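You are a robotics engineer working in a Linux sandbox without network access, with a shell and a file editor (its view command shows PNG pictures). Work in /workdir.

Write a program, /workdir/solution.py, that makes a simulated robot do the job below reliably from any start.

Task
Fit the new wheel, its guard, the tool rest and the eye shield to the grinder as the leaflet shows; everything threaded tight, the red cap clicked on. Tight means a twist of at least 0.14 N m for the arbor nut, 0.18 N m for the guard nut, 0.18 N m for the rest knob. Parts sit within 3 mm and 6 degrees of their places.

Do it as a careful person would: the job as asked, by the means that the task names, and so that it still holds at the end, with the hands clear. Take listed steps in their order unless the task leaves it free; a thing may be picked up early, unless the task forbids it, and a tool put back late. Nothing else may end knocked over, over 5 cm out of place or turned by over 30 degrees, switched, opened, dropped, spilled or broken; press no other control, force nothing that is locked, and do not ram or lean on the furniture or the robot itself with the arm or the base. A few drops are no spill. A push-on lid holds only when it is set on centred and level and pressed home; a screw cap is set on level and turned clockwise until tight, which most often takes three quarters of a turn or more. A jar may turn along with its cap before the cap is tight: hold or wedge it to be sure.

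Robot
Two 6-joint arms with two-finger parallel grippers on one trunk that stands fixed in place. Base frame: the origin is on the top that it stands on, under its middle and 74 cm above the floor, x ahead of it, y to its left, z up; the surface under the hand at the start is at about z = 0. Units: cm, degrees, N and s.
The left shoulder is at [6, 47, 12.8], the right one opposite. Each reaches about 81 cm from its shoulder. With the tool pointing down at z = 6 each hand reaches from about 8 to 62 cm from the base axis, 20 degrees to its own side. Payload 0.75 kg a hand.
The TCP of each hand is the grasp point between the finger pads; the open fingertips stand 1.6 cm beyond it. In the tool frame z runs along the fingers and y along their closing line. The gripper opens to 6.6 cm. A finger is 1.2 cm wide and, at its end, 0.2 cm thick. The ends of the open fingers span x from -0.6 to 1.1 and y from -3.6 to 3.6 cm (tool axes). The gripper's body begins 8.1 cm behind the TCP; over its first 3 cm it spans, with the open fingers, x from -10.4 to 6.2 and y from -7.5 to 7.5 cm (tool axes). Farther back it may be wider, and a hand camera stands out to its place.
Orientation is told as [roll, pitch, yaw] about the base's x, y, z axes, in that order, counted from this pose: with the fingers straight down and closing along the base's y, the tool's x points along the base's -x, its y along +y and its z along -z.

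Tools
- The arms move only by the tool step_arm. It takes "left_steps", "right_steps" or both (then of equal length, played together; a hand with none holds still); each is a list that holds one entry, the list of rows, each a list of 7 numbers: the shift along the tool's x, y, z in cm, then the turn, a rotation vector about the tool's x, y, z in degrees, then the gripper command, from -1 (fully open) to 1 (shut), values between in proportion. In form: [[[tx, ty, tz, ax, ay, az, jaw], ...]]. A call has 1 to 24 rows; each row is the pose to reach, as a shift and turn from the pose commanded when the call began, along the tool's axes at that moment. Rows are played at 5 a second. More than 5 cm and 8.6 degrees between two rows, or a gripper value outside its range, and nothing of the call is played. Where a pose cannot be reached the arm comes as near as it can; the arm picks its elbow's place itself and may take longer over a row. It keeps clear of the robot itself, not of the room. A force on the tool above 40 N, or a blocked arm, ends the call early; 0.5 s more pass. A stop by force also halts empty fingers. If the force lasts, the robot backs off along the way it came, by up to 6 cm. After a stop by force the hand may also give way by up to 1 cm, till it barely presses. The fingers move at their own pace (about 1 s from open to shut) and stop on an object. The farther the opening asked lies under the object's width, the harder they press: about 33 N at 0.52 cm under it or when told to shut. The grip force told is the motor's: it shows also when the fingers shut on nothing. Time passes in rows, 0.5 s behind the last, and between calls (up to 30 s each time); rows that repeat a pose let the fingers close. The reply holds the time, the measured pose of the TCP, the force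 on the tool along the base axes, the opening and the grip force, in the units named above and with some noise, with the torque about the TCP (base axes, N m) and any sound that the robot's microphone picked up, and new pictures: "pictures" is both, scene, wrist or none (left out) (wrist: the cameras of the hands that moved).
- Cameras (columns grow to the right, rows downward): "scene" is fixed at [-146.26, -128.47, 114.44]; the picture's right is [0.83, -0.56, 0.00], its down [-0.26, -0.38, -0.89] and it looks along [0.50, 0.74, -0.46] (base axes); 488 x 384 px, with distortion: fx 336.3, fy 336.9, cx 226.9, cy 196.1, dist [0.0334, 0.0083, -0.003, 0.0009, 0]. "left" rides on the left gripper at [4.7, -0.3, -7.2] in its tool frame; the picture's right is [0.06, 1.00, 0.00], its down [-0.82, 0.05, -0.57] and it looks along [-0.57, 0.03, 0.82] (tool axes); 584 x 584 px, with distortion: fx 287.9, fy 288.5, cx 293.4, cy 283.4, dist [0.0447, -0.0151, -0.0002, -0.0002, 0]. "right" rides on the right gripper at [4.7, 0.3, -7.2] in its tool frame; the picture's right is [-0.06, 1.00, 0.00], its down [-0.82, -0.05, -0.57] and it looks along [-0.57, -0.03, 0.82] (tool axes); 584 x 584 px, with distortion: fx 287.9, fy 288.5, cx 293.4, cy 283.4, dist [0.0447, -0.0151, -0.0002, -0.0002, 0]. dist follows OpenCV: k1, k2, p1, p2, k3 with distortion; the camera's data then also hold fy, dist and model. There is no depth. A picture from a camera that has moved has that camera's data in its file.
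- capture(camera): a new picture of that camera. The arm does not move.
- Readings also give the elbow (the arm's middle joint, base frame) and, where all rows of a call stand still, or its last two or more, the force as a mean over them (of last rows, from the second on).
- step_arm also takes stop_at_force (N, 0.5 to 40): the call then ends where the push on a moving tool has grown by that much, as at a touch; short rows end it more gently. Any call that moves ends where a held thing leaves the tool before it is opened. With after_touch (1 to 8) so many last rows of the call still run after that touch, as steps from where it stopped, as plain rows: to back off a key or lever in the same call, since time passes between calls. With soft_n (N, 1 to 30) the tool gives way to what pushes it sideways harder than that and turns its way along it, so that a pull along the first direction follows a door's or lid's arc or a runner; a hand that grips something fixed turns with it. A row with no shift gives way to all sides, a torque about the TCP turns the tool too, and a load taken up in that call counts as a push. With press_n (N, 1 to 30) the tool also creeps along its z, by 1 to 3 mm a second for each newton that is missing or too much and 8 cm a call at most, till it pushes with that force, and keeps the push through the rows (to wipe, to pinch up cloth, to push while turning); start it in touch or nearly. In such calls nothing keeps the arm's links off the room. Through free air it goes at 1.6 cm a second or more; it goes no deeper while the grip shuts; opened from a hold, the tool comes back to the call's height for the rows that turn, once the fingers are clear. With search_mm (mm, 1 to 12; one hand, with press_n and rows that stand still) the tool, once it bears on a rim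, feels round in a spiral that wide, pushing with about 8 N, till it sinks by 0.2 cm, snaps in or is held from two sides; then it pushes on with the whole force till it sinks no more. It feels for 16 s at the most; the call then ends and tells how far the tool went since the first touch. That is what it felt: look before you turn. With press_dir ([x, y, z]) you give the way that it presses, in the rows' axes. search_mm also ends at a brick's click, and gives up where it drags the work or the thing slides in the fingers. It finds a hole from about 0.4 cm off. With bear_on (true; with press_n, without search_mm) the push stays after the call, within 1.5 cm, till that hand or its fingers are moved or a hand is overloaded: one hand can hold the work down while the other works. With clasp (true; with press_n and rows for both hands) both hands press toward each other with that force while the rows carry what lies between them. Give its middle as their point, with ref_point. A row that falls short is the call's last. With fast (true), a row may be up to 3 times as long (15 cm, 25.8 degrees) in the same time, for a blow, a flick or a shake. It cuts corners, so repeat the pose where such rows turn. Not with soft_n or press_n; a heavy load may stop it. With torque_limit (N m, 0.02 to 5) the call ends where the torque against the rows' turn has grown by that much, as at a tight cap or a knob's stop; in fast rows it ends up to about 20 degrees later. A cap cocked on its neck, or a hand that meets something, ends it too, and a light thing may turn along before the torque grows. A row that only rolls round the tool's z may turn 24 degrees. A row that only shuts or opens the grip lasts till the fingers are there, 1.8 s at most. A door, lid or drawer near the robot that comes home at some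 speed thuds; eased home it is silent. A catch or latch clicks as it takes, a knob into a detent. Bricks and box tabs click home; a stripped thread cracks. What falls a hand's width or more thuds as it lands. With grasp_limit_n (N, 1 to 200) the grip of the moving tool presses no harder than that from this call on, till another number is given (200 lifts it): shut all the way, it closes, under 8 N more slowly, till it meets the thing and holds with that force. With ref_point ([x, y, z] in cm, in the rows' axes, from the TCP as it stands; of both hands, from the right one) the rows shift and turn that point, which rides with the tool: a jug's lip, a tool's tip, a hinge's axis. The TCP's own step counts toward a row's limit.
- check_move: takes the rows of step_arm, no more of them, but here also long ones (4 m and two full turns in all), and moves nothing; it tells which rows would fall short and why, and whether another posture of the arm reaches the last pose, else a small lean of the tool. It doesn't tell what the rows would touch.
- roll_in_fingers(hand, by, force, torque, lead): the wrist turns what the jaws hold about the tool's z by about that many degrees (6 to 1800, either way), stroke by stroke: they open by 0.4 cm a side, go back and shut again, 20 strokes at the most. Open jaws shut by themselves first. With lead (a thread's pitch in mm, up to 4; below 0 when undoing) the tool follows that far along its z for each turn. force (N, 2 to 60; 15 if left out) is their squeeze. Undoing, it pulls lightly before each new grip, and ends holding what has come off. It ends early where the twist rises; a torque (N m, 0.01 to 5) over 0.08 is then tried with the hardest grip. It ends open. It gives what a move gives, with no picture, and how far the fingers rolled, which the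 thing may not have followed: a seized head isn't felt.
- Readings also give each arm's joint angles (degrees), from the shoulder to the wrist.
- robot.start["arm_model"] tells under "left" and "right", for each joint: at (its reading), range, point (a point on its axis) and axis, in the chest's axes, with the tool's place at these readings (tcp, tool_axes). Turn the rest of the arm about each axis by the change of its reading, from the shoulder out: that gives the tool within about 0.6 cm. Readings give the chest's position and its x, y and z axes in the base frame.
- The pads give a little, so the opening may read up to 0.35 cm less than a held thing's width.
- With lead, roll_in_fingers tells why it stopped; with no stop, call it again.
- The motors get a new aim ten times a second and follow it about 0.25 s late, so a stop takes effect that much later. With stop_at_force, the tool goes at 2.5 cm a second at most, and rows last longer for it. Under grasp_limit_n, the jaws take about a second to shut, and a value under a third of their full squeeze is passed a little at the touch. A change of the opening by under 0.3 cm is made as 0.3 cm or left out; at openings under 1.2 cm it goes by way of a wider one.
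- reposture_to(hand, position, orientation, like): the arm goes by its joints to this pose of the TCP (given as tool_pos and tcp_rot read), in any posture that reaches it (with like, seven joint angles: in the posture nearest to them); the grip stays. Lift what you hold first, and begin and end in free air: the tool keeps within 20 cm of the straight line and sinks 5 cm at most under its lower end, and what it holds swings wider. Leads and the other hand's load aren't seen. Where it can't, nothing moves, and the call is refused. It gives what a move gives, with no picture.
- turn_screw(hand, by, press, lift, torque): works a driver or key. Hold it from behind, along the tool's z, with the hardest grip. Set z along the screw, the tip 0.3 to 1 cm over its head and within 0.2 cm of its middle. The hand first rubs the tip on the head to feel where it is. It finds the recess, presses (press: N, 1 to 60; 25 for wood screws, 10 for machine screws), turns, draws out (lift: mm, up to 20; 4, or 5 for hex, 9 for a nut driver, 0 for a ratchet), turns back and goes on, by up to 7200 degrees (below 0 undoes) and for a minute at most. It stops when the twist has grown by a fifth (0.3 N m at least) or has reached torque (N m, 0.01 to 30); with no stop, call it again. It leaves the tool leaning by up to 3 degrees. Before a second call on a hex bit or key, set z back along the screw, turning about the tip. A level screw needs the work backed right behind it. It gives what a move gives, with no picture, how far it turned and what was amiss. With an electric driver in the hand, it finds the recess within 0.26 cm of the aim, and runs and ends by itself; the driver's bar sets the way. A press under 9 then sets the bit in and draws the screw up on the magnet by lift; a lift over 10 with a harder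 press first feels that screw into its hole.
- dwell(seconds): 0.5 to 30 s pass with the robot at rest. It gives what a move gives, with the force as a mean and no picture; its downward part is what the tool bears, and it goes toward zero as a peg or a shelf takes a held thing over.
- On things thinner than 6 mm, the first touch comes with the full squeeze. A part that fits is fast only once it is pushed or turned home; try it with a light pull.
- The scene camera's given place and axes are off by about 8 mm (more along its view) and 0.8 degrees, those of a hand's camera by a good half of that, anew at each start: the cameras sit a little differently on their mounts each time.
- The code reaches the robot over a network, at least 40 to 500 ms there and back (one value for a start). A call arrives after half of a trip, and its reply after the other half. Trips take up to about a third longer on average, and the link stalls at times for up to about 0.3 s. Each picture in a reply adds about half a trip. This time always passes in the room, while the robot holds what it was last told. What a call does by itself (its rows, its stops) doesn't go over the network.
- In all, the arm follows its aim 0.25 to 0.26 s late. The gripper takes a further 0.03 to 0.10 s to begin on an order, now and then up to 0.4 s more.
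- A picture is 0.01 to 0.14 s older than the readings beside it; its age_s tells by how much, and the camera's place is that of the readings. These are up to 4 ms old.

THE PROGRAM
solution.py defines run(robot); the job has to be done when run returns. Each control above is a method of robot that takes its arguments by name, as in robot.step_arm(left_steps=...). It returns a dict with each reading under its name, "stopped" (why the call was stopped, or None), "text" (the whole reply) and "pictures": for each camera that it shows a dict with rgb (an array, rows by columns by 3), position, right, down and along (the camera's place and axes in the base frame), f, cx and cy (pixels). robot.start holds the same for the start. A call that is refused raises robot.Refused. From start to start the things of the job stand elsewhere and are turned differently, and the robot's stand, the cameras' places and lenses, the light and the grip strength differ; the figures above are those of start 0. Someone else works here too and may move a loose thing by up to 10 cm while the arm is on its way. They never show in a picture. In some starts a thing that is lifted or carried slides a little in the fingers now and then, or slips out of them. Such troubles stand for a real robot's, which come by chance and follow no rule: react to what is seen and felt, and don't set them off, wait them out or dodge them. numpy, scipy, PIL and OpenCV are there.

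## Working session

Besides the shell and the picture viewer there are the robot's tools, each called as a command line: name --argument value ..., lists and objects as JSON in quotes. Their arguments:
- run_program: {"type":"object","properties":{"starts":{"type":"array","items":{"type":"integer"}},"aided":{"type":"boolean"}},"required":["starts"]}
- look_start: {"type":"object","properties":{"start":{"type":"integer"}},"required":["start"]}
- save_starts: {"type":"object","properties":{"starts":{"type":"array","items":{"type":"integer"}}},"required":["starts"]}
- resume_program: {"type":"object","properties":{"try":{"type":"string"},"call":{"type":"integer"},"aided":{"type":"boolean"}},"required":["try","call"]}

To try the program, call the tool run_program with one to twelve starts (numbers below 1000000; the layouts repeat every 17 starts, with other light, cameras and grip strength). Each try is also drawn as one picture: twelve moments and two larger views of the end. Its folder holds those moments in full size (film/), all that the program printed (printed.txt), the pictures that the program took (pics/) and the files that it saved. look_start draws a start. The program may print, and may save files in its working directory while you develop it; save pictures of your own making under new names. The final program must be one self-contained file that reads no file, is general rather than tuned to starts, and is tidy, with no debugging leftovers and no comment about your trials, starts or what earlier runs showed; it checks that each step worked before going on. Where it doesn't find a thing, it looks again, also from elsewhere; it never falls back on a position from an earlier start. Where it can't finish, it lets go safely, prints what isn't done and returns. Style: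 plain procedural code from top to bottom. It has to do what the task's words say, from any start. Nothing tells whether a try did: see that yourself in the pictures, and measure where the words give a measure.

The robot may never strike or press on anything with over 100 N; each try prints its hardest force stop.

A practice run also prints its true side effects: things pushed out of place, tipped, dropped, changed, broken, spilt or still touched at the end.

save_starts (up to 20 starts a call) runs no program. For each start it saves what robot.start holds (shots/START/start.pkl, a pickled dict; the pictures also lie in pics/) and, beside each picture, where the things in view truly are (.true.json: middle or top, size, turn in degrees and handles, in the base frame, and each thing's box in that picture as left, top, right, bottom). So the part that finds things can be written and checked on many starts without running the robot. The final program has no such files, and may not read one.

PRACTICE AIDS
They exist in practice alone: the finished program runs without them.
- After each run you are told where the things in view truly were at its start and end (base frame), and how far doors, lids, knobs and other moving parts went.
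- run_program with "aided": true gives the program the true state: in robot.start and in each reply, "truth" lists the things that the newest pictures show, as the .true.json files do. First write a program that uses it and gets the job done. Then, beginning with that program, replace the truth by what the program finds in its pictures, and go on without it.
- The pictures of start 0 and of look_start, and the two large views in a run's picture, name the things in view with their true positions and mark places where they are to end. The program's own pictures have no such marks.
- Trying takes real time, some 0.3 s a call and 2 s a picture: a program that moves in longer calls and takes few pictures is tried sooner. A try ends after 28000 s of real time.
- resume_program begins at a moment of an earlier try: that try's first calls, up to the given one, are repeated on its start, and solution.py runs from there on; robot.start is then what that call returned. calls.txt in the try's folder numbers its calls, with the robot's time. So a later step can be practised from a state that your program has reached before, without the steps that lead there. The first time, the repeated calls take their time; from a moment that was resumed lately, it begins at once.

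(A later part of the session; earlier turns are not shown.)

```bash
cd /workdir; ls; wc -l src/*; cat dev/build.sh; cat dev/dbg.py
```

```text
__pycache__
dev
pics
runs
shots
solution.py
src
start0
   170 src/s1_kin.py
   139 src/s2a_solids.py
    23 src/s2b_hand.py
    76 src/s2c_models.py
    60 src/s3_cam.py
   151 src/s3b_fit.py
   138 src/s4_cal.py
   219 src/s5_find.py
    73 src/s5b_fallen.py
   173 src/s6_room.py
   159 src/s6b_move.py
   200 src/s7_plan.py
    94 src/s7b_right.py
   139 src/s8_survey.py
   316 src/s9_handle.py
   220 src/t1_job.py
  2350 total
#!/bin/sh
# usage: build.sh [extra files...]  -> solution.py
cd /workdir; cat src/[st]*.py "$@" > solution.py; python -m py_compile solution.py


import pickle,time,os
np.set_printoptions(precision=2,suppress=True,linewidth=200)
OUT=open('out.txt','w'); CALLS=[]; T0=time.time()
def say(*a): print(len(CALLS),*a,file=OUT,flush=True)
class Spy:
    def __init__(s,r): s.r=r; s.start=r.start; s.Refused=r.Refused; s.last=r.start
    def __getattr__(s,n):
        f=getattr(s.r,n)
        def g(**k):
            r=f(**k); CALLS.append((n,{a:b for a,b in k.items() if not a.endswith('_steps')},[h for h in HANDS if h+'_steps' in k],{h:arms[h]['command'] for h in HANDS},{a:b for a,b in r.items() if a not in('pictures','text')}))
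            if 'time' in r and n!='capture': s.last=r
            odd={a:r[a] for a in r if not a.startswith(('left_','right_','chest')) and 'joints allow' not in a and a not in('text','truth','pictures','time','stops so far') and r[a] is not None}
            if odd and n!='capture': say('  !',n,odd.get('stopped') or odd)
            return r
        return g
def dump(name='state'):
    strip=lambda T:[(('GRINDER' if m is GRINDER else 'LEAFLET' if m is LEAFLET else 'LEAFLET_FOOT'),p) for m,p in T[3:]]
    pickle.dump(dict(cal=calibration,scene={**scene,'fixed':strip(scene['fixed'])},arms=arms,tone=table_tone,n=len(CALLS)),open(name+'.pkl','wb'))
def restore(f):
    d=pickle.load(open(f,'rb')); calibration.update(d['cal']); table_tone.update(d['tone']); [arms[h].update(d['arms'][h]) for h in HANDS]; scene.update(d['scene']); scene['fixed']=ROBOT+[(globals()[n],p) for n,p in d['scene']['fixed']]
def savecalls(): pickle.dump(CALLS,open('calls.pkl','wb'))
def shot(name,view,T,others=(),k=1.5):
    im=cv2.resize(view['rgb'][...,::-1],None,fx=k,fy=k,interpolation=cv2.INTER_CUBIC); im=(255*(im/255.)**.75).astype(np.uint8)
    for t,col in T:
        for p in (project(view,visible_edges(view,t,[x for u,_ in T if u is not t for x in u]+list(others))[0])+.5)*k-.5: cv2.circle(im,(int(p[0]*16),int(p[1]*16)),8,col,-1,cv2.LINE_AA,4)
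    cv2.imwrite(name+'.jpg',im[::-1,::-1],[1,88])
def keepviews(name,views,**k): pickle.dump(dict(views=views,**k),open(name+'.pkl','wb'))
NAME={'guard back':'guard back','shaft collar':'collar','wheel flange':'flange','wheel bush':'bush','new grinding wheel':'wheel','guard sleeve':'sleeve','guard hood':'hood','tool rest':'tool rest','spark guard':'spark guard','eye shield':'eye shield','arbor nut':'arbor nut','guard nut':'guard nut','peg board':'peg board','post cap':'cap','rest knob':'knob','motor bearing':'bearing','wheel block':'block'}
def pp(pose,rel=None):
    if rel is not None: return f"{pose[0]-rel[0]} rot {vec_of(pose[1]@rel[1].T).round(1)}"
    return f"{pose[0]} l{lean_of(pose):.1f} y{yaw_of(pose):.0f}"
def truth(kind,near=None):
    T=[t for t in (CALLS[-1][4].get('truth') or []) if NAME.get(t['name'])==kind]
    if near is not None: T=sorted(T,key=lambda t:norm(np.array(t['centre'])-near))[:1]
    return 'true '+' '.join(f"{t['centre'][:2]} z{t['foot_top_z'][0]} y{t['yaw']:.0f} t{t['tilt']}" for t in T)
def forces(h):
    r=[c[4] for c in CALLS if 'time' in c[4] and h+'_wrist_force' in c[4]][-1]; return f"F {np.array(r[h+'_wrist_force'])} T {np.array(r[h+'_ft_torque'])} w {r[h+'_gripper_width']} g {r[h+'_finger_force']}"
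def shots(name,views,hand,thing=None):
    thing=thing or (SHAPES[arms[hand]['part']['kind']],held_pose(hand))
    keepviews(f'{name}{len(CALLS):03d}',views,pose=thing[1],arms=arms,cal=calibration,fitted=scene['fitted'],grinder=scene['grinder'],kind=[k for k in SHAPES if SHAPES[k] is thing[0]][0])

def started(robot):
    W=list(WANTED); [W.remove(p['kind']) for p in scene['loose'] if p['kind'] in W]; say('missing',W,round(time.time()-T0))
    dump()
def finished(i): say('STEP',i,STEPS[i][0],round(time.time()-T0)); dump(f'after{i}'); savecalls()
def searched(kind,spot,views,found,expected):
    say('search',kind,spot,len(views),[(round(float(s),2),pp(p)) for s,p in found[:3]],truth(kind,found[0][1][0] if found else spot))
    keepviews(f'search{len(CALLS):03d}',views,kind=kind,spot=spot,found=found[:3],expected=expected,truth=[t for c in CALLS[-6:] for t in c[4].get('truth') or [] if NAME.get(t['name'])==kind]); dump(f'scene{len(CALLS):03d}')
```

```bash
cd /workdir; cat src/t1_job*
```

```text
def start_thread(robot, hand, step, seat, radius):
    """Sets the held nut on the tip of its thread. Returns whether it bears on it, centred and level."""
    arm, tip = arms[hand], step[3][0]
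    sink(robot, hand, seat, tip + .45, .3, 0.)
    reply = arm['part'] and sink(robot, hand, seat, tip - .35, .05, .8 * radius, still=1, pictures='wrist')
    if not arm['part'] or measure_held(robot, hand, reply)[0] < SEEN:
        return False
    highest = tip + (.2 if step[0] == 'arbor nut' else .08)
    return norm((held_pose(hand)[0] - seat[0])[:2]) < .2 and height_of(hand) < highest and lean_of(held_pose(hand)) < 4.


def nut_tool(hand, seat, level, angle, aside=0.):
    """The tool's pose round a nut that stands at a level on its pin: turned by an angle, and set a little aside."""
    position, axes = about(seat[0], compose(at_height(seat, level), arms[hand]['grasp']['pose']), angle)
    return position + aside * np.cross(axes[:, 1], UP), axes


def screw_down(robot, hand, step, seat):
    """Turns the nut down its thread, stroke by stroke, and lets go. Returns whether it got to its seat.

    The last strokes are short and each takes another grip. The twist that ends a stroke is raised step by
    step, so that the nut is known to bear more than is asked even where the fingers slip on it.
    """
    arm, kind, centre, part = arms[hand], step[0], seat[0], arms[hand]['part']
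    (pitch, twist), opening = THREADS[kind], arm['grasp']['width'] + 2 * THREAD_GAP
    park(robot, other(hand))
    first, last = swing(hand, centre, nut_tool(hand, seat, centre[2], 0.), opening, things())
    say('swing', first, last)  # DBG
    level, angle, felt, finishing, proving, unseen = step[3][0] - .15, 0., 0., 0, 0, 0
    tool = tool_for(hand, at_height(seat, level - .15))
    for stroke in range(90):
        turn, limit = max(last - angle, -40. if felt else -75. if finishing else -360.), max(twist + .01, felt + .06)
        path = arc(hand, centre, tool, turn, min(-pitch * turn / 360, level - centre[2]))
        reply = play(robot, with_jaws(hand, 0., commands_for(hand, path, True)), torque_limit=limit)
        halted, slipped = 'torque' in (reply['stopped'] or ''), not arm['part']
        if slipped:
            scene['lost'].pop()
        middle = (first + last) / 2
        reached = middle + wrap(heading(tool_pose(hand)[1][:, 1]) - heading(nut_tool(hand, seat, level, middle)[1][:, 1]))
        level = max(centre[2], level - pitch * (angle - reached) / 360)
        say(' turned', stroke, round(level - centre[2], 2), round(angle), round(reached), round(limit, 2), 'HALT' * halted, forces(hand), truth(kind, centre))  # DBG
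        angle = first - max(0., first - last - 75.) * (.38 * finishing % 1.)
        aside = (0., -.2, .2)[finishing % 3]
        looks = stroke % 4 == 0 or halted and not felt or slipped or unseen
        back = arc(hand, centre, nut_tool(hand, seat, level, reached, aside), angle - reached, 0.)
        reply = play(robot, with_jaws(hand, opening, commands_for(hand, back)), **({'still': 1, 'pictures': 'wrist'} if looks else {}))
        arm['part'] = part
        if looks:
            pose, agreement = inspect(robot, hand, kind, at_height(seat, level), reply)
            say(' nut', round(agreement, 2), pp(pose, seat))  # DBG
            level = np.clip(pose[0][2], centre[2], step[3][0]) if agreement > SEEN else level
            unseen = unseen + 1 if slipped and agreement < SEEN else 0
        tool = nut_tool(hand, seat, level, angle, aside)
        felt = limit if halted and level < centre[2] + .28 else felt
        finishing += felt > 0 or level < centre[2] + .05
        proving += felt > twist
        if felt > twist + .12 or proving > 7 or finishing >= 36 or unseen > 1:
            break
        if norm(tool_pose(hand)[0] - tool[0]) > .2:
            say('  mend', tool_pose(hand)[0] - tool[0])  # DBG
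            glide(robot, hand, [tool], .2)
    let_go(robot, hand, THREAD_GAP)
    if unseen > 1 and not felt:
        scene['lost'].append((kind, seat))
        return False
    scene['fitted'].append({'kind': kind, 'pose': seat, 'fast': felt > twist})
    return True


def press_home(robot, hand, step, seat, radius):
    """Pushes the held cap onto the post till it clicks. Returns whether it has."""
    scene['heard'].clear()
    sink(robot, hand, seat, step[3][0] + .45, .3, 0.)
    for depth, share in ((.45, 1.), (.9, .5), (1.3, 0.), (1.7, 0.), (2., 0.)):
        if arms[hand]['part'] and not scene['heard']:
            sink(robot, hand, seat, step[3][0] - depth, .06, share * radius)
            say('  cap', truth('cap'))  # DBG
    return bool(scene['heard'])


# ----------------------------------------------------------------------------- the job

def is_seated(kind, pose, seat):
    off = pose_error(pose, seat)
    return norm(off[:2]) < .3 and off[2] > -.3 and highest_hole(kind, pose) < seat[0][2] + .25 and norm(off[3:5]) < 4.5


def fit_held(robot, hand, step, seat):
    """Sets the held part on its pin, lets go and looks at it. Returns whether it sits in its place.

    A part that sticks halfway down is let go now and then, as its own weight may seat it.
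    """
    arm, kind, part = arms[hand], step[0], arms[hand]['part']
    set_on = start_thread if kind in THREADS else press_home if kind == 'cap' else lower
    for attempt in range(6):
        aimed = aim(robot, hand, step, seat)
        if arm['part'] and not aimed:
            break
        down = aimed and set_on(robot, hand, step, seat, .11 + .025 * attempt)
        say('down', down)  # DBG
        if arm['part'] and not down and (attempt % 3 < 2 or highest_hole(kind, held_pose(hand)) > step[3][0] - 1.):
            continue
        if down and kind in THREADS:
            return screw_down(robot, hand, step, seat)
        if not arm['part']:
            scene['lost'].pop()
        reply = let_go(robot, hand, still=2, pictures='wrist')
        pose, agreement = inspect(robot, hand, kind, at_height(seat, step[3][0]) if kind in THREADS else seat, reply)
        say('seen', round(agreement, 2), pp(pose, seat), truth(kind, seat[0]))  # DBG
        if kind not in THREADS and (is_seated(kind, pose, seat) if agreement > SEEN and not (down and kind == 'cap') else down):
            scene['fitted'].append({'kind': kind, 'pose': seat, 'fast': down or kind != 'cap'})
            return True
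        if agreement > SEEN and norm((pose[0] - seat[0])[:2]) < .6:
            glide(robot, hand, [backed(compose(pose, arm['grasp']['pose']), 2.2)], .7)
            if grip(robot, hand, part, arm['grasp'], pose) and kind in THREADS:
                return screw_down(robot, hand, step, seat)
            if arm['part']:
                continue
            let_go(robot, hand)
        scene['lost'].append((kind, seat))
        return False
    if arm['part']:
        glide(robot, hand, [shifted(tool_pose(hand), max(step[3][0] + 2.5 - height_of(hand), .5) * UP)], .4)
    return False


def do_step(robot, step):
    """Fetches a part and fits it, finding it again if it has moved or slipped. Returns whether it is fitted."""
    kind = step[0]
    failed_picks.clear()
    for _ in range(12):
        find_lost(robot)
        if all(part['kind'] != kind for part in scene['loose']) and not search_bench(robot, kind):
            return False
        parts = [part for part in scene['loose'] if part['kind'] == kind]
        move = plan_move(step, [part for part in parts if not has_fallen(part)])
        if move['cost'] == math.inf:
            move = cheapest(plan_righting(part) for part in parts if has_fallen(part))
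            failed_picks.extend((move['hand'], compose(move[end], move['grasp']['pose'])) for end in ('stand', 'to') if end in move)
        if move['cost'] == math.inf:
            say('no plan')  # DBG
            return False
        hand = move['hand']
        say('=====', kind, round(move['cost'], 2), hand, move['grasp']['tilt'], pp(move['stand']), move.get('staged', ''), round(time.time() - T0), round(time.process_time()))  # DBG
        park(robot, other(hand))
        if not pick_up(robot, move):
            continue
        say('picked', forces(hand), pp(arms[hand]['hold'], invert(move['grasp']['pose'])))  # DBG
        seat = seat_of(step)[0], move['to'][1]
        if move.get('staged'):
            put_down(robot, hand, move['to'], invert(arms[hand]['hold']))
        elif bring(robot, hand, step, seat) and fit_held(robot, hand, step, seat):
            return True
        elif not arms[hand]['part'] and not scene['lost']:
            return False
        if arms[hand]['part'] and not set_aside(robot, hand) and arms[hand]['part']:
            return False
    return False


def put_back(robot, kind, home):
    """Returns a thing that a falling part may have knocked away to its place. Returns whether it stands there."""
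    for _ in range(5):
        find_lost(robot)
        if all(part['kind'] != kind for part in scene['loose']) and not search_near(robot, kind, home):
            return False
        part = next(part for part in scene['loose'] if part['kind'] == kind)
        grasps, obstacles = grasps_of(kind), things(part)
        if has_fallen(part):
            move = plan_righting(part)
        elif norm((part['pose'][0] - home[0])[:2]) < 3.:
            return True
        else:
            move = cheapest(best_move(hand, part, grasps, picks(hand, kind, stands_of(kind, home), grasps, obstacles), obstacles) for hand in HANDS)
        if move['cost'] == math.inf:
            return False
        say('===== back', kind, round(move['cost'], 2), move['hand'], pp(move['stand']), pp(move['to']))  # DBG
        park(robot, other(move['hand']))
        if pick_up(robot, move):
            put_down(robot, move['hand'], move['to'], invert(arms[move['hand']]['hold']))
        clear_hands(robot)
    return False


def look_over(robot):
    """Calibrates the arms and finds the grinder and its parts, in up to three rounds. Returns whether that worked."""
    for _ in range(3):
        views = survey(robot)
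        if calibrate(views) and learn_scene(views):
            return True
    return False


def clear_hands(robot):
    for hand in HANDS:
        if arms[hand]['part']:
            set_aside(robot, hand)
    for hand in HANDS:
        park(robot, hand)


def run(robot):
    robot = Spy(robot)  # DBG
    note(robot.start)
    for hand in HANDS:
        settle_command(robot, hand)
    done = 0
    if look_over(robot):
        clear_hands(robot)
        started(robot)  # DBG
        while done < len(STEPS) and do_step(robot, STEPS[done]):
            finished(done)  # DBG
            done += 1
        clear_hands(robot)
    undone = [kind + ' may be out of place' for kind, home in scene['knocked'].items() if not put_back(robot, kind, home)]
    undone += [part['kind'] + ' may be loose' for part in scene['fitted'] if not part['fast']] + [step[0] for step in STEPS[done:]]
    clear_hands(robot)
    savecalls(); dump('end'); say('END', done, undone, round(time.time() - T0))  # DBG
    print('Not done: ' + ', '.join(undone) + '.' if undone else 'All parts are fitted.')
```

```bash
cd /workdir; cat src/s9_handle*
```

```text
# ----------------------------------------------------------------------------- picking up and putting down

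def close_up(robot, hand, reply, part, pose, reach):
    """Fits the part in the hand's picture. Returns its pose and how well edges and colour agree."""
    view, others = look(robot, hand, reply), things(part)
    pose, agreement = fit_standing([view], part['kind'], pose, others, reach)
    share = tone_share([view], part['kind'], pose, others)
    say('  close', round(agreement, 2), round(share, 2), pp(pose), truth(part['kind'], pose[0]))  # DBG
    shots('pick', [view], None, (SHAPES[part['kind']], pose))  # DBG
    return pose, agreement * min(1., .5 + share / .3)


def grip(robot, hand, part, grasp, pose):
    """Brings the open fingers the last way round the part and shuts them. Returns whether they hold it."""
    arm, tool = arms[hand], compose(pose, grasp['pose'])
    glide(robot, hand, [backed(tool, .7)], .4)
    for _ in range(3):
        if glide(robot, hand, [tool], .2, True)['stopped']:
            return False
        miss = tool_pose(hand)[0] - tool[0]
        say('  near', miss, forces(hand))  # DBG
        if norm(miss[:2]) < .25 and miss[2] < .12:
            break
    play(robot, with_jaws(hand, 0.))
    hold = compose(invert(tool_pose(hand)), pose)
    if abs(arm['opening'] + .15 - grasp['width']) < .55:
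        arm.update(part=part, grasp=grasp, hold=shifted(hold, (0., (invert(grasp['pose'])[0] - hold[0])[1], 0.)))
    return arm['part'] is not None


def pick_up(robot, move):
    """Looks at the part twice on the way to it, grips it and lifts it. Returns whether it is held."""
    hand, part, grasp, arm = move['hand'], move['part'], move['grasp'], arms[move['hand']]
    arm.update(asked=OPEN, trim=np.zeros(6), unsure=True)
    reply = travel(robot, hand, backed(compose(move['stand'], grasp['pose']), BACK_OFF), still=2, pictures='wrist')
    if not reply:
        failed_picks.append((hand, compose(move['stand'], grasp['pose'])))
        return False
    start = tool_pose(hand)
    pose, score = close_up(robot, hand, reply, part, move['stand'], 1.2)
    there = score > (.2 if part.get('checked') else .36)
    if there:
        arm['asked'] = move['opening']
        reply = glide(robot, hand, [backed(compose(pose, grasp['pose']), 2.2)], .9, still=1, pictures='wrist')
        pose, second = close_up(robot, hand, reply, part, pose, .4)
        there = second > (.4 if part.get('checked') else .65) * score
    scene['loose'] = [loose for loose in scene['loose'] if loose is not part]
    if there and grip(robot, hand, part, grasp, pose):
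        glide(robot, hand, lift_path(part['kind'], grasp, tool_pose(hand), things()) or [shifted(tool_pose(hand), 3. * UP)], .7)
    else:
        scene['lost'].append((part['kind'], pose))
        failed_picks.extend([(hand, compose(pose, grasp['pose']))] * there)
        play(robot, with_jaws(hand, move['opening'], commands_for(hand, line_of(hand, [start], 1.))))
    return arm['part'] is not None


def tool_for(hand, pose):
    return compose(pose, invert(arms[hand]['hold']))


def at_height(pose, height):
    return np.r_[pose[0][:2], height], pose[1]


def height_of(hand):
    return held_pose(hand)[0][2]


def let_go(robot, hand, gap=EASE, **options):
    """Opens the fingers a little and draws the hand back."""
    arm, lifted = arms[hand], shifted(tool_pose(hand), .7 * UP)
    arm['part'] = None
    away = commands_for(hand, line_of(hand, [lifted, backed(lifted, BACK_OFF - 1.)], .7), True)
    return play(robot, with_jaws(hand, min(OPEN, arm['grasp']['width'] + 2 * gap), away), **options)


def put_down(robot, hand, pose, grasp_at):
    """Sets the held part down on the table, with the tool at a pose in the part's frame. Returns whether it lies there.

    A part that was not upright, or is not set down so, has to be looked for afterwards.
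    """
    arm, part, tool = arms[hand], arms[hand]['part'], compose(pose, grasp_at)
    balls = np.vstack([part_balls(part['kind'], arm['hold']), hand_balls(arm['opening'])])
    tool = shifted(tool, -(tool[0] + balls[:, :3] @ tool[1].T)[:, 2].min() * UP)
    if not travel(robot, hand, shifted(tool, 3. * UP)) or not arm['part']:
        return False
    glide(robot, hand, [shifted(tool, .8 * UP)], .5)
    for _ in range(3):
        if arm['part'] and tool_pose(hand)[0][2] > tool[0][2] + .05 and arm['force'][2] < 9.:
            glide(robot, hand, [shifted(tool, -.15 * UP)], .2, True)
    say('  put', tool_pose(hand)[0] - tool[0], forces(hand))  # DBG
    if not arm['part']:
        return False
    place = np.r_[held_pose(hand)[0][:2], 0.]
    if has_fallen(part) or lean_of(compose(tool, arm['hold'])) > LEVEL:
        scene['lost'].append((part['kind'], held_pose(hand)))
    else:
        scene['loose'].append({'kind': part['kind'], 'pose': (place, pose[1])})
    let_go(robot, hand, .6 if has_fallen(part) else EASE)
    return True


def set_aside(robot, hand):
    """Puts the held part on some free place of the table, level if the hand can do that. Returns whether it stands there."""
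    arm, kind = arms[hand], arms[hand]['part']['kind']
    park(robot, other(hand))
    for grasp in (dict(arm['grasp'], pose=invert(arm['hold'])), arm['grasp']):
        for spot in free_spots(kind, things()):
            for yaw in np.arange(0., 360., 30.) if 0 < LOOKS[kind][1] < 4 else (0.,):
                cost, stand, _ = picks(hand, kind, stands_of(kind, upright(*spot, yaw)), [grasp], things())[0]
                if cost < 3. and arm['part'] and put_down(robot, hand, stand, grasp['pose']):
                    return True
    return False


# ----------------------------------------------------------------------------- watching the work

SEEN = .36


def watch_pose(hand, target, worker_poses, part_thing):
    """Where the free hand sees best what the other one does at the target."""
    worker = other(hand)
    bodies = [arm_things(worker, inverse(worker, pose)) for pose in worker_poses]
    shape, (origin, axes) = part_thing
    rim = origin + shape['edges'][::len(shape['edges']) // 40, :3] @ axes.T
    points = np.vstack([rim[~hidden_by([part_thing], rim + (0, 0, .03), rim.mean(0) + 30 * UP)][:30], np.linspace(target - .6 * UP, target + UP, 12)])
    first_sight = (target - compose(worker_poses[0], camera_mount(worker, calibration[worker]))[0])[:2]
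    options = [(cost / 3 + (distance / 18) ** 2 + 1.5 * math.cos(math.radians(azimuth - heading(first_sight))) ** 2 + abs(tilt - 30) / 30, pose, eye)
               for cost, azimuth, tilt, distance, pose, eye in viewpoints(hand, target, (18., 30., 42.), (15., 18., 22., 27., 34.))]
    best = math.inf, None
    for cost, pose, eye in sorted(options, key=lambda option: option[0]):
        if cost < best[0]:
            hidden = behind_fingers({'tool': pose, 'pose': (eye, None), 'opening': OPEN}, points)
            cost += 3 * (hidden | hidden_by(bodies[0][:1] + assembly(), points + .04 * UP, eye)).mean()
            if cost < best[0] and clearance(hand_balls(OPEN, 3), [pose], things() + sum(bodies, []))[0] > 1.7:
                best = cost, pose
    return best[1]


def anchor(view, others):
    """Sets the view's pose right against the grinder and what is fitted to it."""
    top = shifted(scene['grinder'], 15. * UP)
    pose = search(sights_of([view], assembly(), others, 6.), top, step_grid((.3, .1), (.3, .1), (.3, .1)))
    view['pose'] = compose(compose(top, invert(pose)), view['pose'])
    pose, agreement, _ = refine(sights_of([view], assembly(), others), top, [.15, .15, .15, .25, .25, .25], (2.5, 1.5))
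    view['pose'] = compose(compose(top, invert(pose)), view['pose'])
    view['tool'] = compose(view['pose'], invert(camera_mount(view['hand'], calibration[view['hand']])))
    return agreement


def work_views(robot, hand, reply, kind, pose):
    """The working hand's view and, if it watches, the other's; both set right against the grinder."""
    views = [look(robot, hand, reply)] + ([look(robot, other(hand))] if arms[other(hand)]['watching'] else [])
    for view in views:
        anchor(view, [(SHAPES[kind], pose)] + arm_things(other(view['hand']))[:1])
    return views


def fit_at_grinder(views, kind, pose, guesses):
    """Fits a part at the grinder; each guess tells by which steps it may be off, the likeliest first.

    Returns its pose and how well its edges agree.
    """
    shape, bodies, found = SHAPES[kind], [arm_things(other(view['hand']))[:1] for view in views], []

    def sights(at):
        return [(view, *visible_edges(view, [(shape, at)], assembly() + body, 1.5, int(140 + 30 * shape['high'][0]))) for view, body in zip(views, bodies)]

    for rank, ways in enumerate(guesses):
        for start in starting_turns(kind, pose):
            spread = np.vstack([ways, np.r_[0, 0, 0, 9. * UP]]) if kind == 'knob' else ways
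            fit = home_in(sights(start), start, spread)
            for reaches in ((3., 2.), (2., 1.5)):
                fit, agreement, _ = refine(sights(fit), fit, spread, reaches, start)
            if kind == 'knob':
                fit = fit[0], fit[1] @ rot_z(yaw_of(pose) - yaw_of(fit))
            found.append((agreement - .02 * rank, agreement, fit))
    say('   fits', [round(entry[1], 2) for entry in found])  # DBG
    return max(found, key=lambda entry: entry[0])[:0:-1]


def slide_ways(hand, size):
    """The steps by which the held part is likely to be off: a little every way, more where it can slide between the fingers."""
    (origin, _), (position, axes), turns = held_pose(hand), tool_pose(hand), LOOKS[arms[hand]['part']['kind']][1] > 0
    pivot = np.r_[np.radians(np.cross(axes[:, 1], origin - position - axes @ FINGERTIP)), axes[:, 1]]
    slides = [np.r_[.2 * axes[:, 0], 0, 0, 0], np.r_[.15 * axes[:, 2], 0, 0, 0], 3. * pivot, np.r_[0, 0, 0, 2. * turns * UP]]
    return np.vstack([size * np.array(slides), np.diag([.1, .1, .1, .4, .4, 0.])[:5]])


def trim_arm(hand, view):
    """Takes up the arm's remaining error as a view that was set right against the grinder tells it."""
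    arms[hand]['trim'][:3] += np.linalg.solve(jacobian(hand, joints(hand))[:3, :3], view['tool'][0] - tool_pose(hand)[0])


def measure_held(robot, hand, reply=None):
    """Corrects the part's hold by what the hands see. Returns how well its edges agree, and by how much the hold was off."""
    kind = arms[hand]['part']['kind']
    views = work_views(robot, hand, reply, kind, held_pose(hand))
    trim_arm(hand, views[0])
    pose, agreement = fit_at_grinder(views, kind, held_pose(hand), [slide_ways(hand, size) for size in (.15, 1., 2., 4.)])
    change = pose_error(pose, held_pose(hand))
    arms[hand]['hold'] = compose(invert(tool_pose(hand)), pose)
    say('measured', round(agreement, 2), change, pp(pose), truth(kind, pose[0]))  # DBG
    shots('aim', views, hand)  # DBG
    return agreement, norm(change[:3]) + norm(change[3:]) / 12


def inspect(robot, hand, kind, pose, reply=None):
    """Looks for a part near a pose at the grinder. Returns its pose and how well its edges agree."""
    views, turns = work_views(robot, hand, reply, kind, pose), LOOKS[kind][1] > 0
    guesses = [size * np.diag([.03, .03, .15, .7, .7, 1. * turns]) for size in (1., 3., 7.)]
    pose, agreement = fit_at_grinder(views, kind, pose, [np.diag([.025, .025, .2, .2, .2, 0.])] if kind in THREADS else guesses)
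    shots('seen', views, None, (SHAPES[kind], pose))  # DBG
    return pose, agreement


# ----------------------------------------------------------------------------- setting a part on its pin

def bring(robot, hand, step, seat):
    """Carries the held part over its pin and sets the other hand to watch. Returns whether it is there."""
    kind, entry, watcher = step[0], step[3][0], other(hand)
    hover = at_height(seat, max(entry + 2.7, 19.8))
    if not travel(robot, hand, tool_for(hand, hover)) or not arms[hand]['part']:
        return False
    poses = [tool_for(hand, at_height(seat, height)) for height in (entry + .5, hover[0][2], seat[0][2])]
    watch = watch_pose(watcher, at_height(seat, entry)[0], poses + [backed(poses[-1], BACK_OFF)], (SHAPES[kind], at_height(seat, entry + .5)))
    arms[watcher]['watching'] = watch is not None and travel(robot, watcher, watch) is not None
    return arms[hand]['part'] is not None


def badly_held(hand, step, seat):
    """Whether the part has slid so far in the fingers that it had better be gripped anew."""
    off = compose(arms[hand]['grasp']['pose'], arms[hand]['hold'])
    tools = [tool_for(hand, at_height(seat, height)) for height in (step[3][0] + 1.5, seat[0][2])]
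    return lean_of(off) > 16. or norm(off[0]) > 1.3 or max(strain(hand, tool) for tool in tools) == math.inf


def aim(robot, hand, step, seat):
    """Holds the part over its pin till both cameras agree with where it is thought to be. Returns whether they do."""
    for _ in range(4):
        reply = glide(robot, hand, [tool_for(hand, at_height(seat, step[3][0] + 1.4))], .4, still=1, pictures='wrist')
        if not arms[hand]['part']:
            return False
        agreement, change = measure_held(robot, hand, reply)
        say('aim', pp(held_pose(hand), seat), forces(hand))  # DBG
        if badly_held(hand, step, seat):
            return False
        if change < .45 and agreement > SEEN:
            return True
    return False


def sink(robot, hand, seat, height, speed, radius, **options):
    """Lowers the held part to a height while the wrist stirs it a little, so that its holes find their pins."""
    start = height_of(hand)
    count, path = int(np.clip((start - height) / speed + 1, 3, 22)), []
    for row in range(1, count + 1):
        q = inverse(hand, tool_for(hand, at_height(seat, start + (height - start) * row / count)))
        if q is not None:
            size, weight = radius * min(1., row / 5, count - row), np.array([50., 50., 7., 1.5, 1.5, 5.])
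            stir = size * np.array([math.cos(.9 * row), math.sin(.9 * row), 0., 0., 0., 4. * math.sin(1.45 * row)])
            system = np.vstack([jacobian(hand, q) * weight[:, None], np.diag([8., 60., 20., 1., 1., 1.])])
            path.append(q + np.linalg.lstsq(system, np.r_[stir * weight, np.zeros(6)], rcond=None)[0])
    reply = play(robot, {hand: commands_for(hand, path or [joints(hand)], True)}, **options)
    say('  sink', round(height, 2), pp(held_pose(hand), seat), forces(hand))  # DBG
    return reply


def lowest_release(hand, step, seat):
    """How far down the fingers can follow the part and still open."""
    heights = seat[0][2] + np.arange(0., 1.25, .1)
    room = clearance(hand_balls(arms[hand]['grasp']['width'] + 2 * EASE), [tool_for(hand, at_height(seat, height)) for height in heights], things())
    return heights[np.argmax(room > min(-.06, room.max() - .05))]


def highest_hole(kind, pose):
    return max((pose[0] + pose[1] @ (*hole, 0.))[2] for hole in HOLES.get(kind, [(0., 0.)]))


def pass_gate(robot, hand, step, seat, gate, floor, radius):
    """Stirs the part through a narrow place on its pin; further down, where the pin guides it, also with a harder push."""
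    arm, kind, first = arms[hand], step[0], gate == step[3][0]
    if height_of(hand) > gate + .7:
        sink(robot, hand, seat, gate + .45, .3, 0.)
    for depth, through in ((.6, max(gate - .22, min(floor + .15, gate - .1))), (1.15, gate - .1))[:1 if first else 2]:
        reply = arm['part'] and sink(robot, hand, seat, max(gate, floor + .45) - depth, .05, radius, still=1, pictures='wrist')
        if arm['part'] and (first or LOOKS[kind][1] or height_of(hand) > gate - .4):
            measure_held(robot, hand, reply)
        if arm['part'] and highest_hole(kind, held_pose(hand)) < through:
            return True
    return False


def lower(robot, hand, step, seat, radius):
    """Takes the part down its pin, checking at each narrow place that it has passed. Returns whether it has."""
    arm, floor = arms[hand], lowest_release(hand, step, seat)
    say('  floor', floor - seat[0][2])  # DBG
    if not all(pass_gate(robot, hand, step, seat, gate, floor, radius) for gate in step[3]):
        return False
    for _ in range(5):
        height = height_of(hand)
        if arm['part'] and height > floor + .08 and arm['force'][2] < 11.:
            sink(robot, hand, seat, max(height - 2.2, floor + .3) if height > floor + .7 else floor - .1, .22, .04)
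    return arm['part'] is not None


def arc(hand, centre, tool, angle, drop):
    """Joint angles, one a row, that turn the tool about an upright pin and lower it meanwhile."""
    shares = np.linspace(0., 1., math.ceil(abs(angle) / 7.4 + .01) + 1)[1:]
    path = [inverse(hand, about(centre, tool, share * angle, share * drop)) for share in shares]
    return [q for q in path if q is not None] or [joints(hand)]
```

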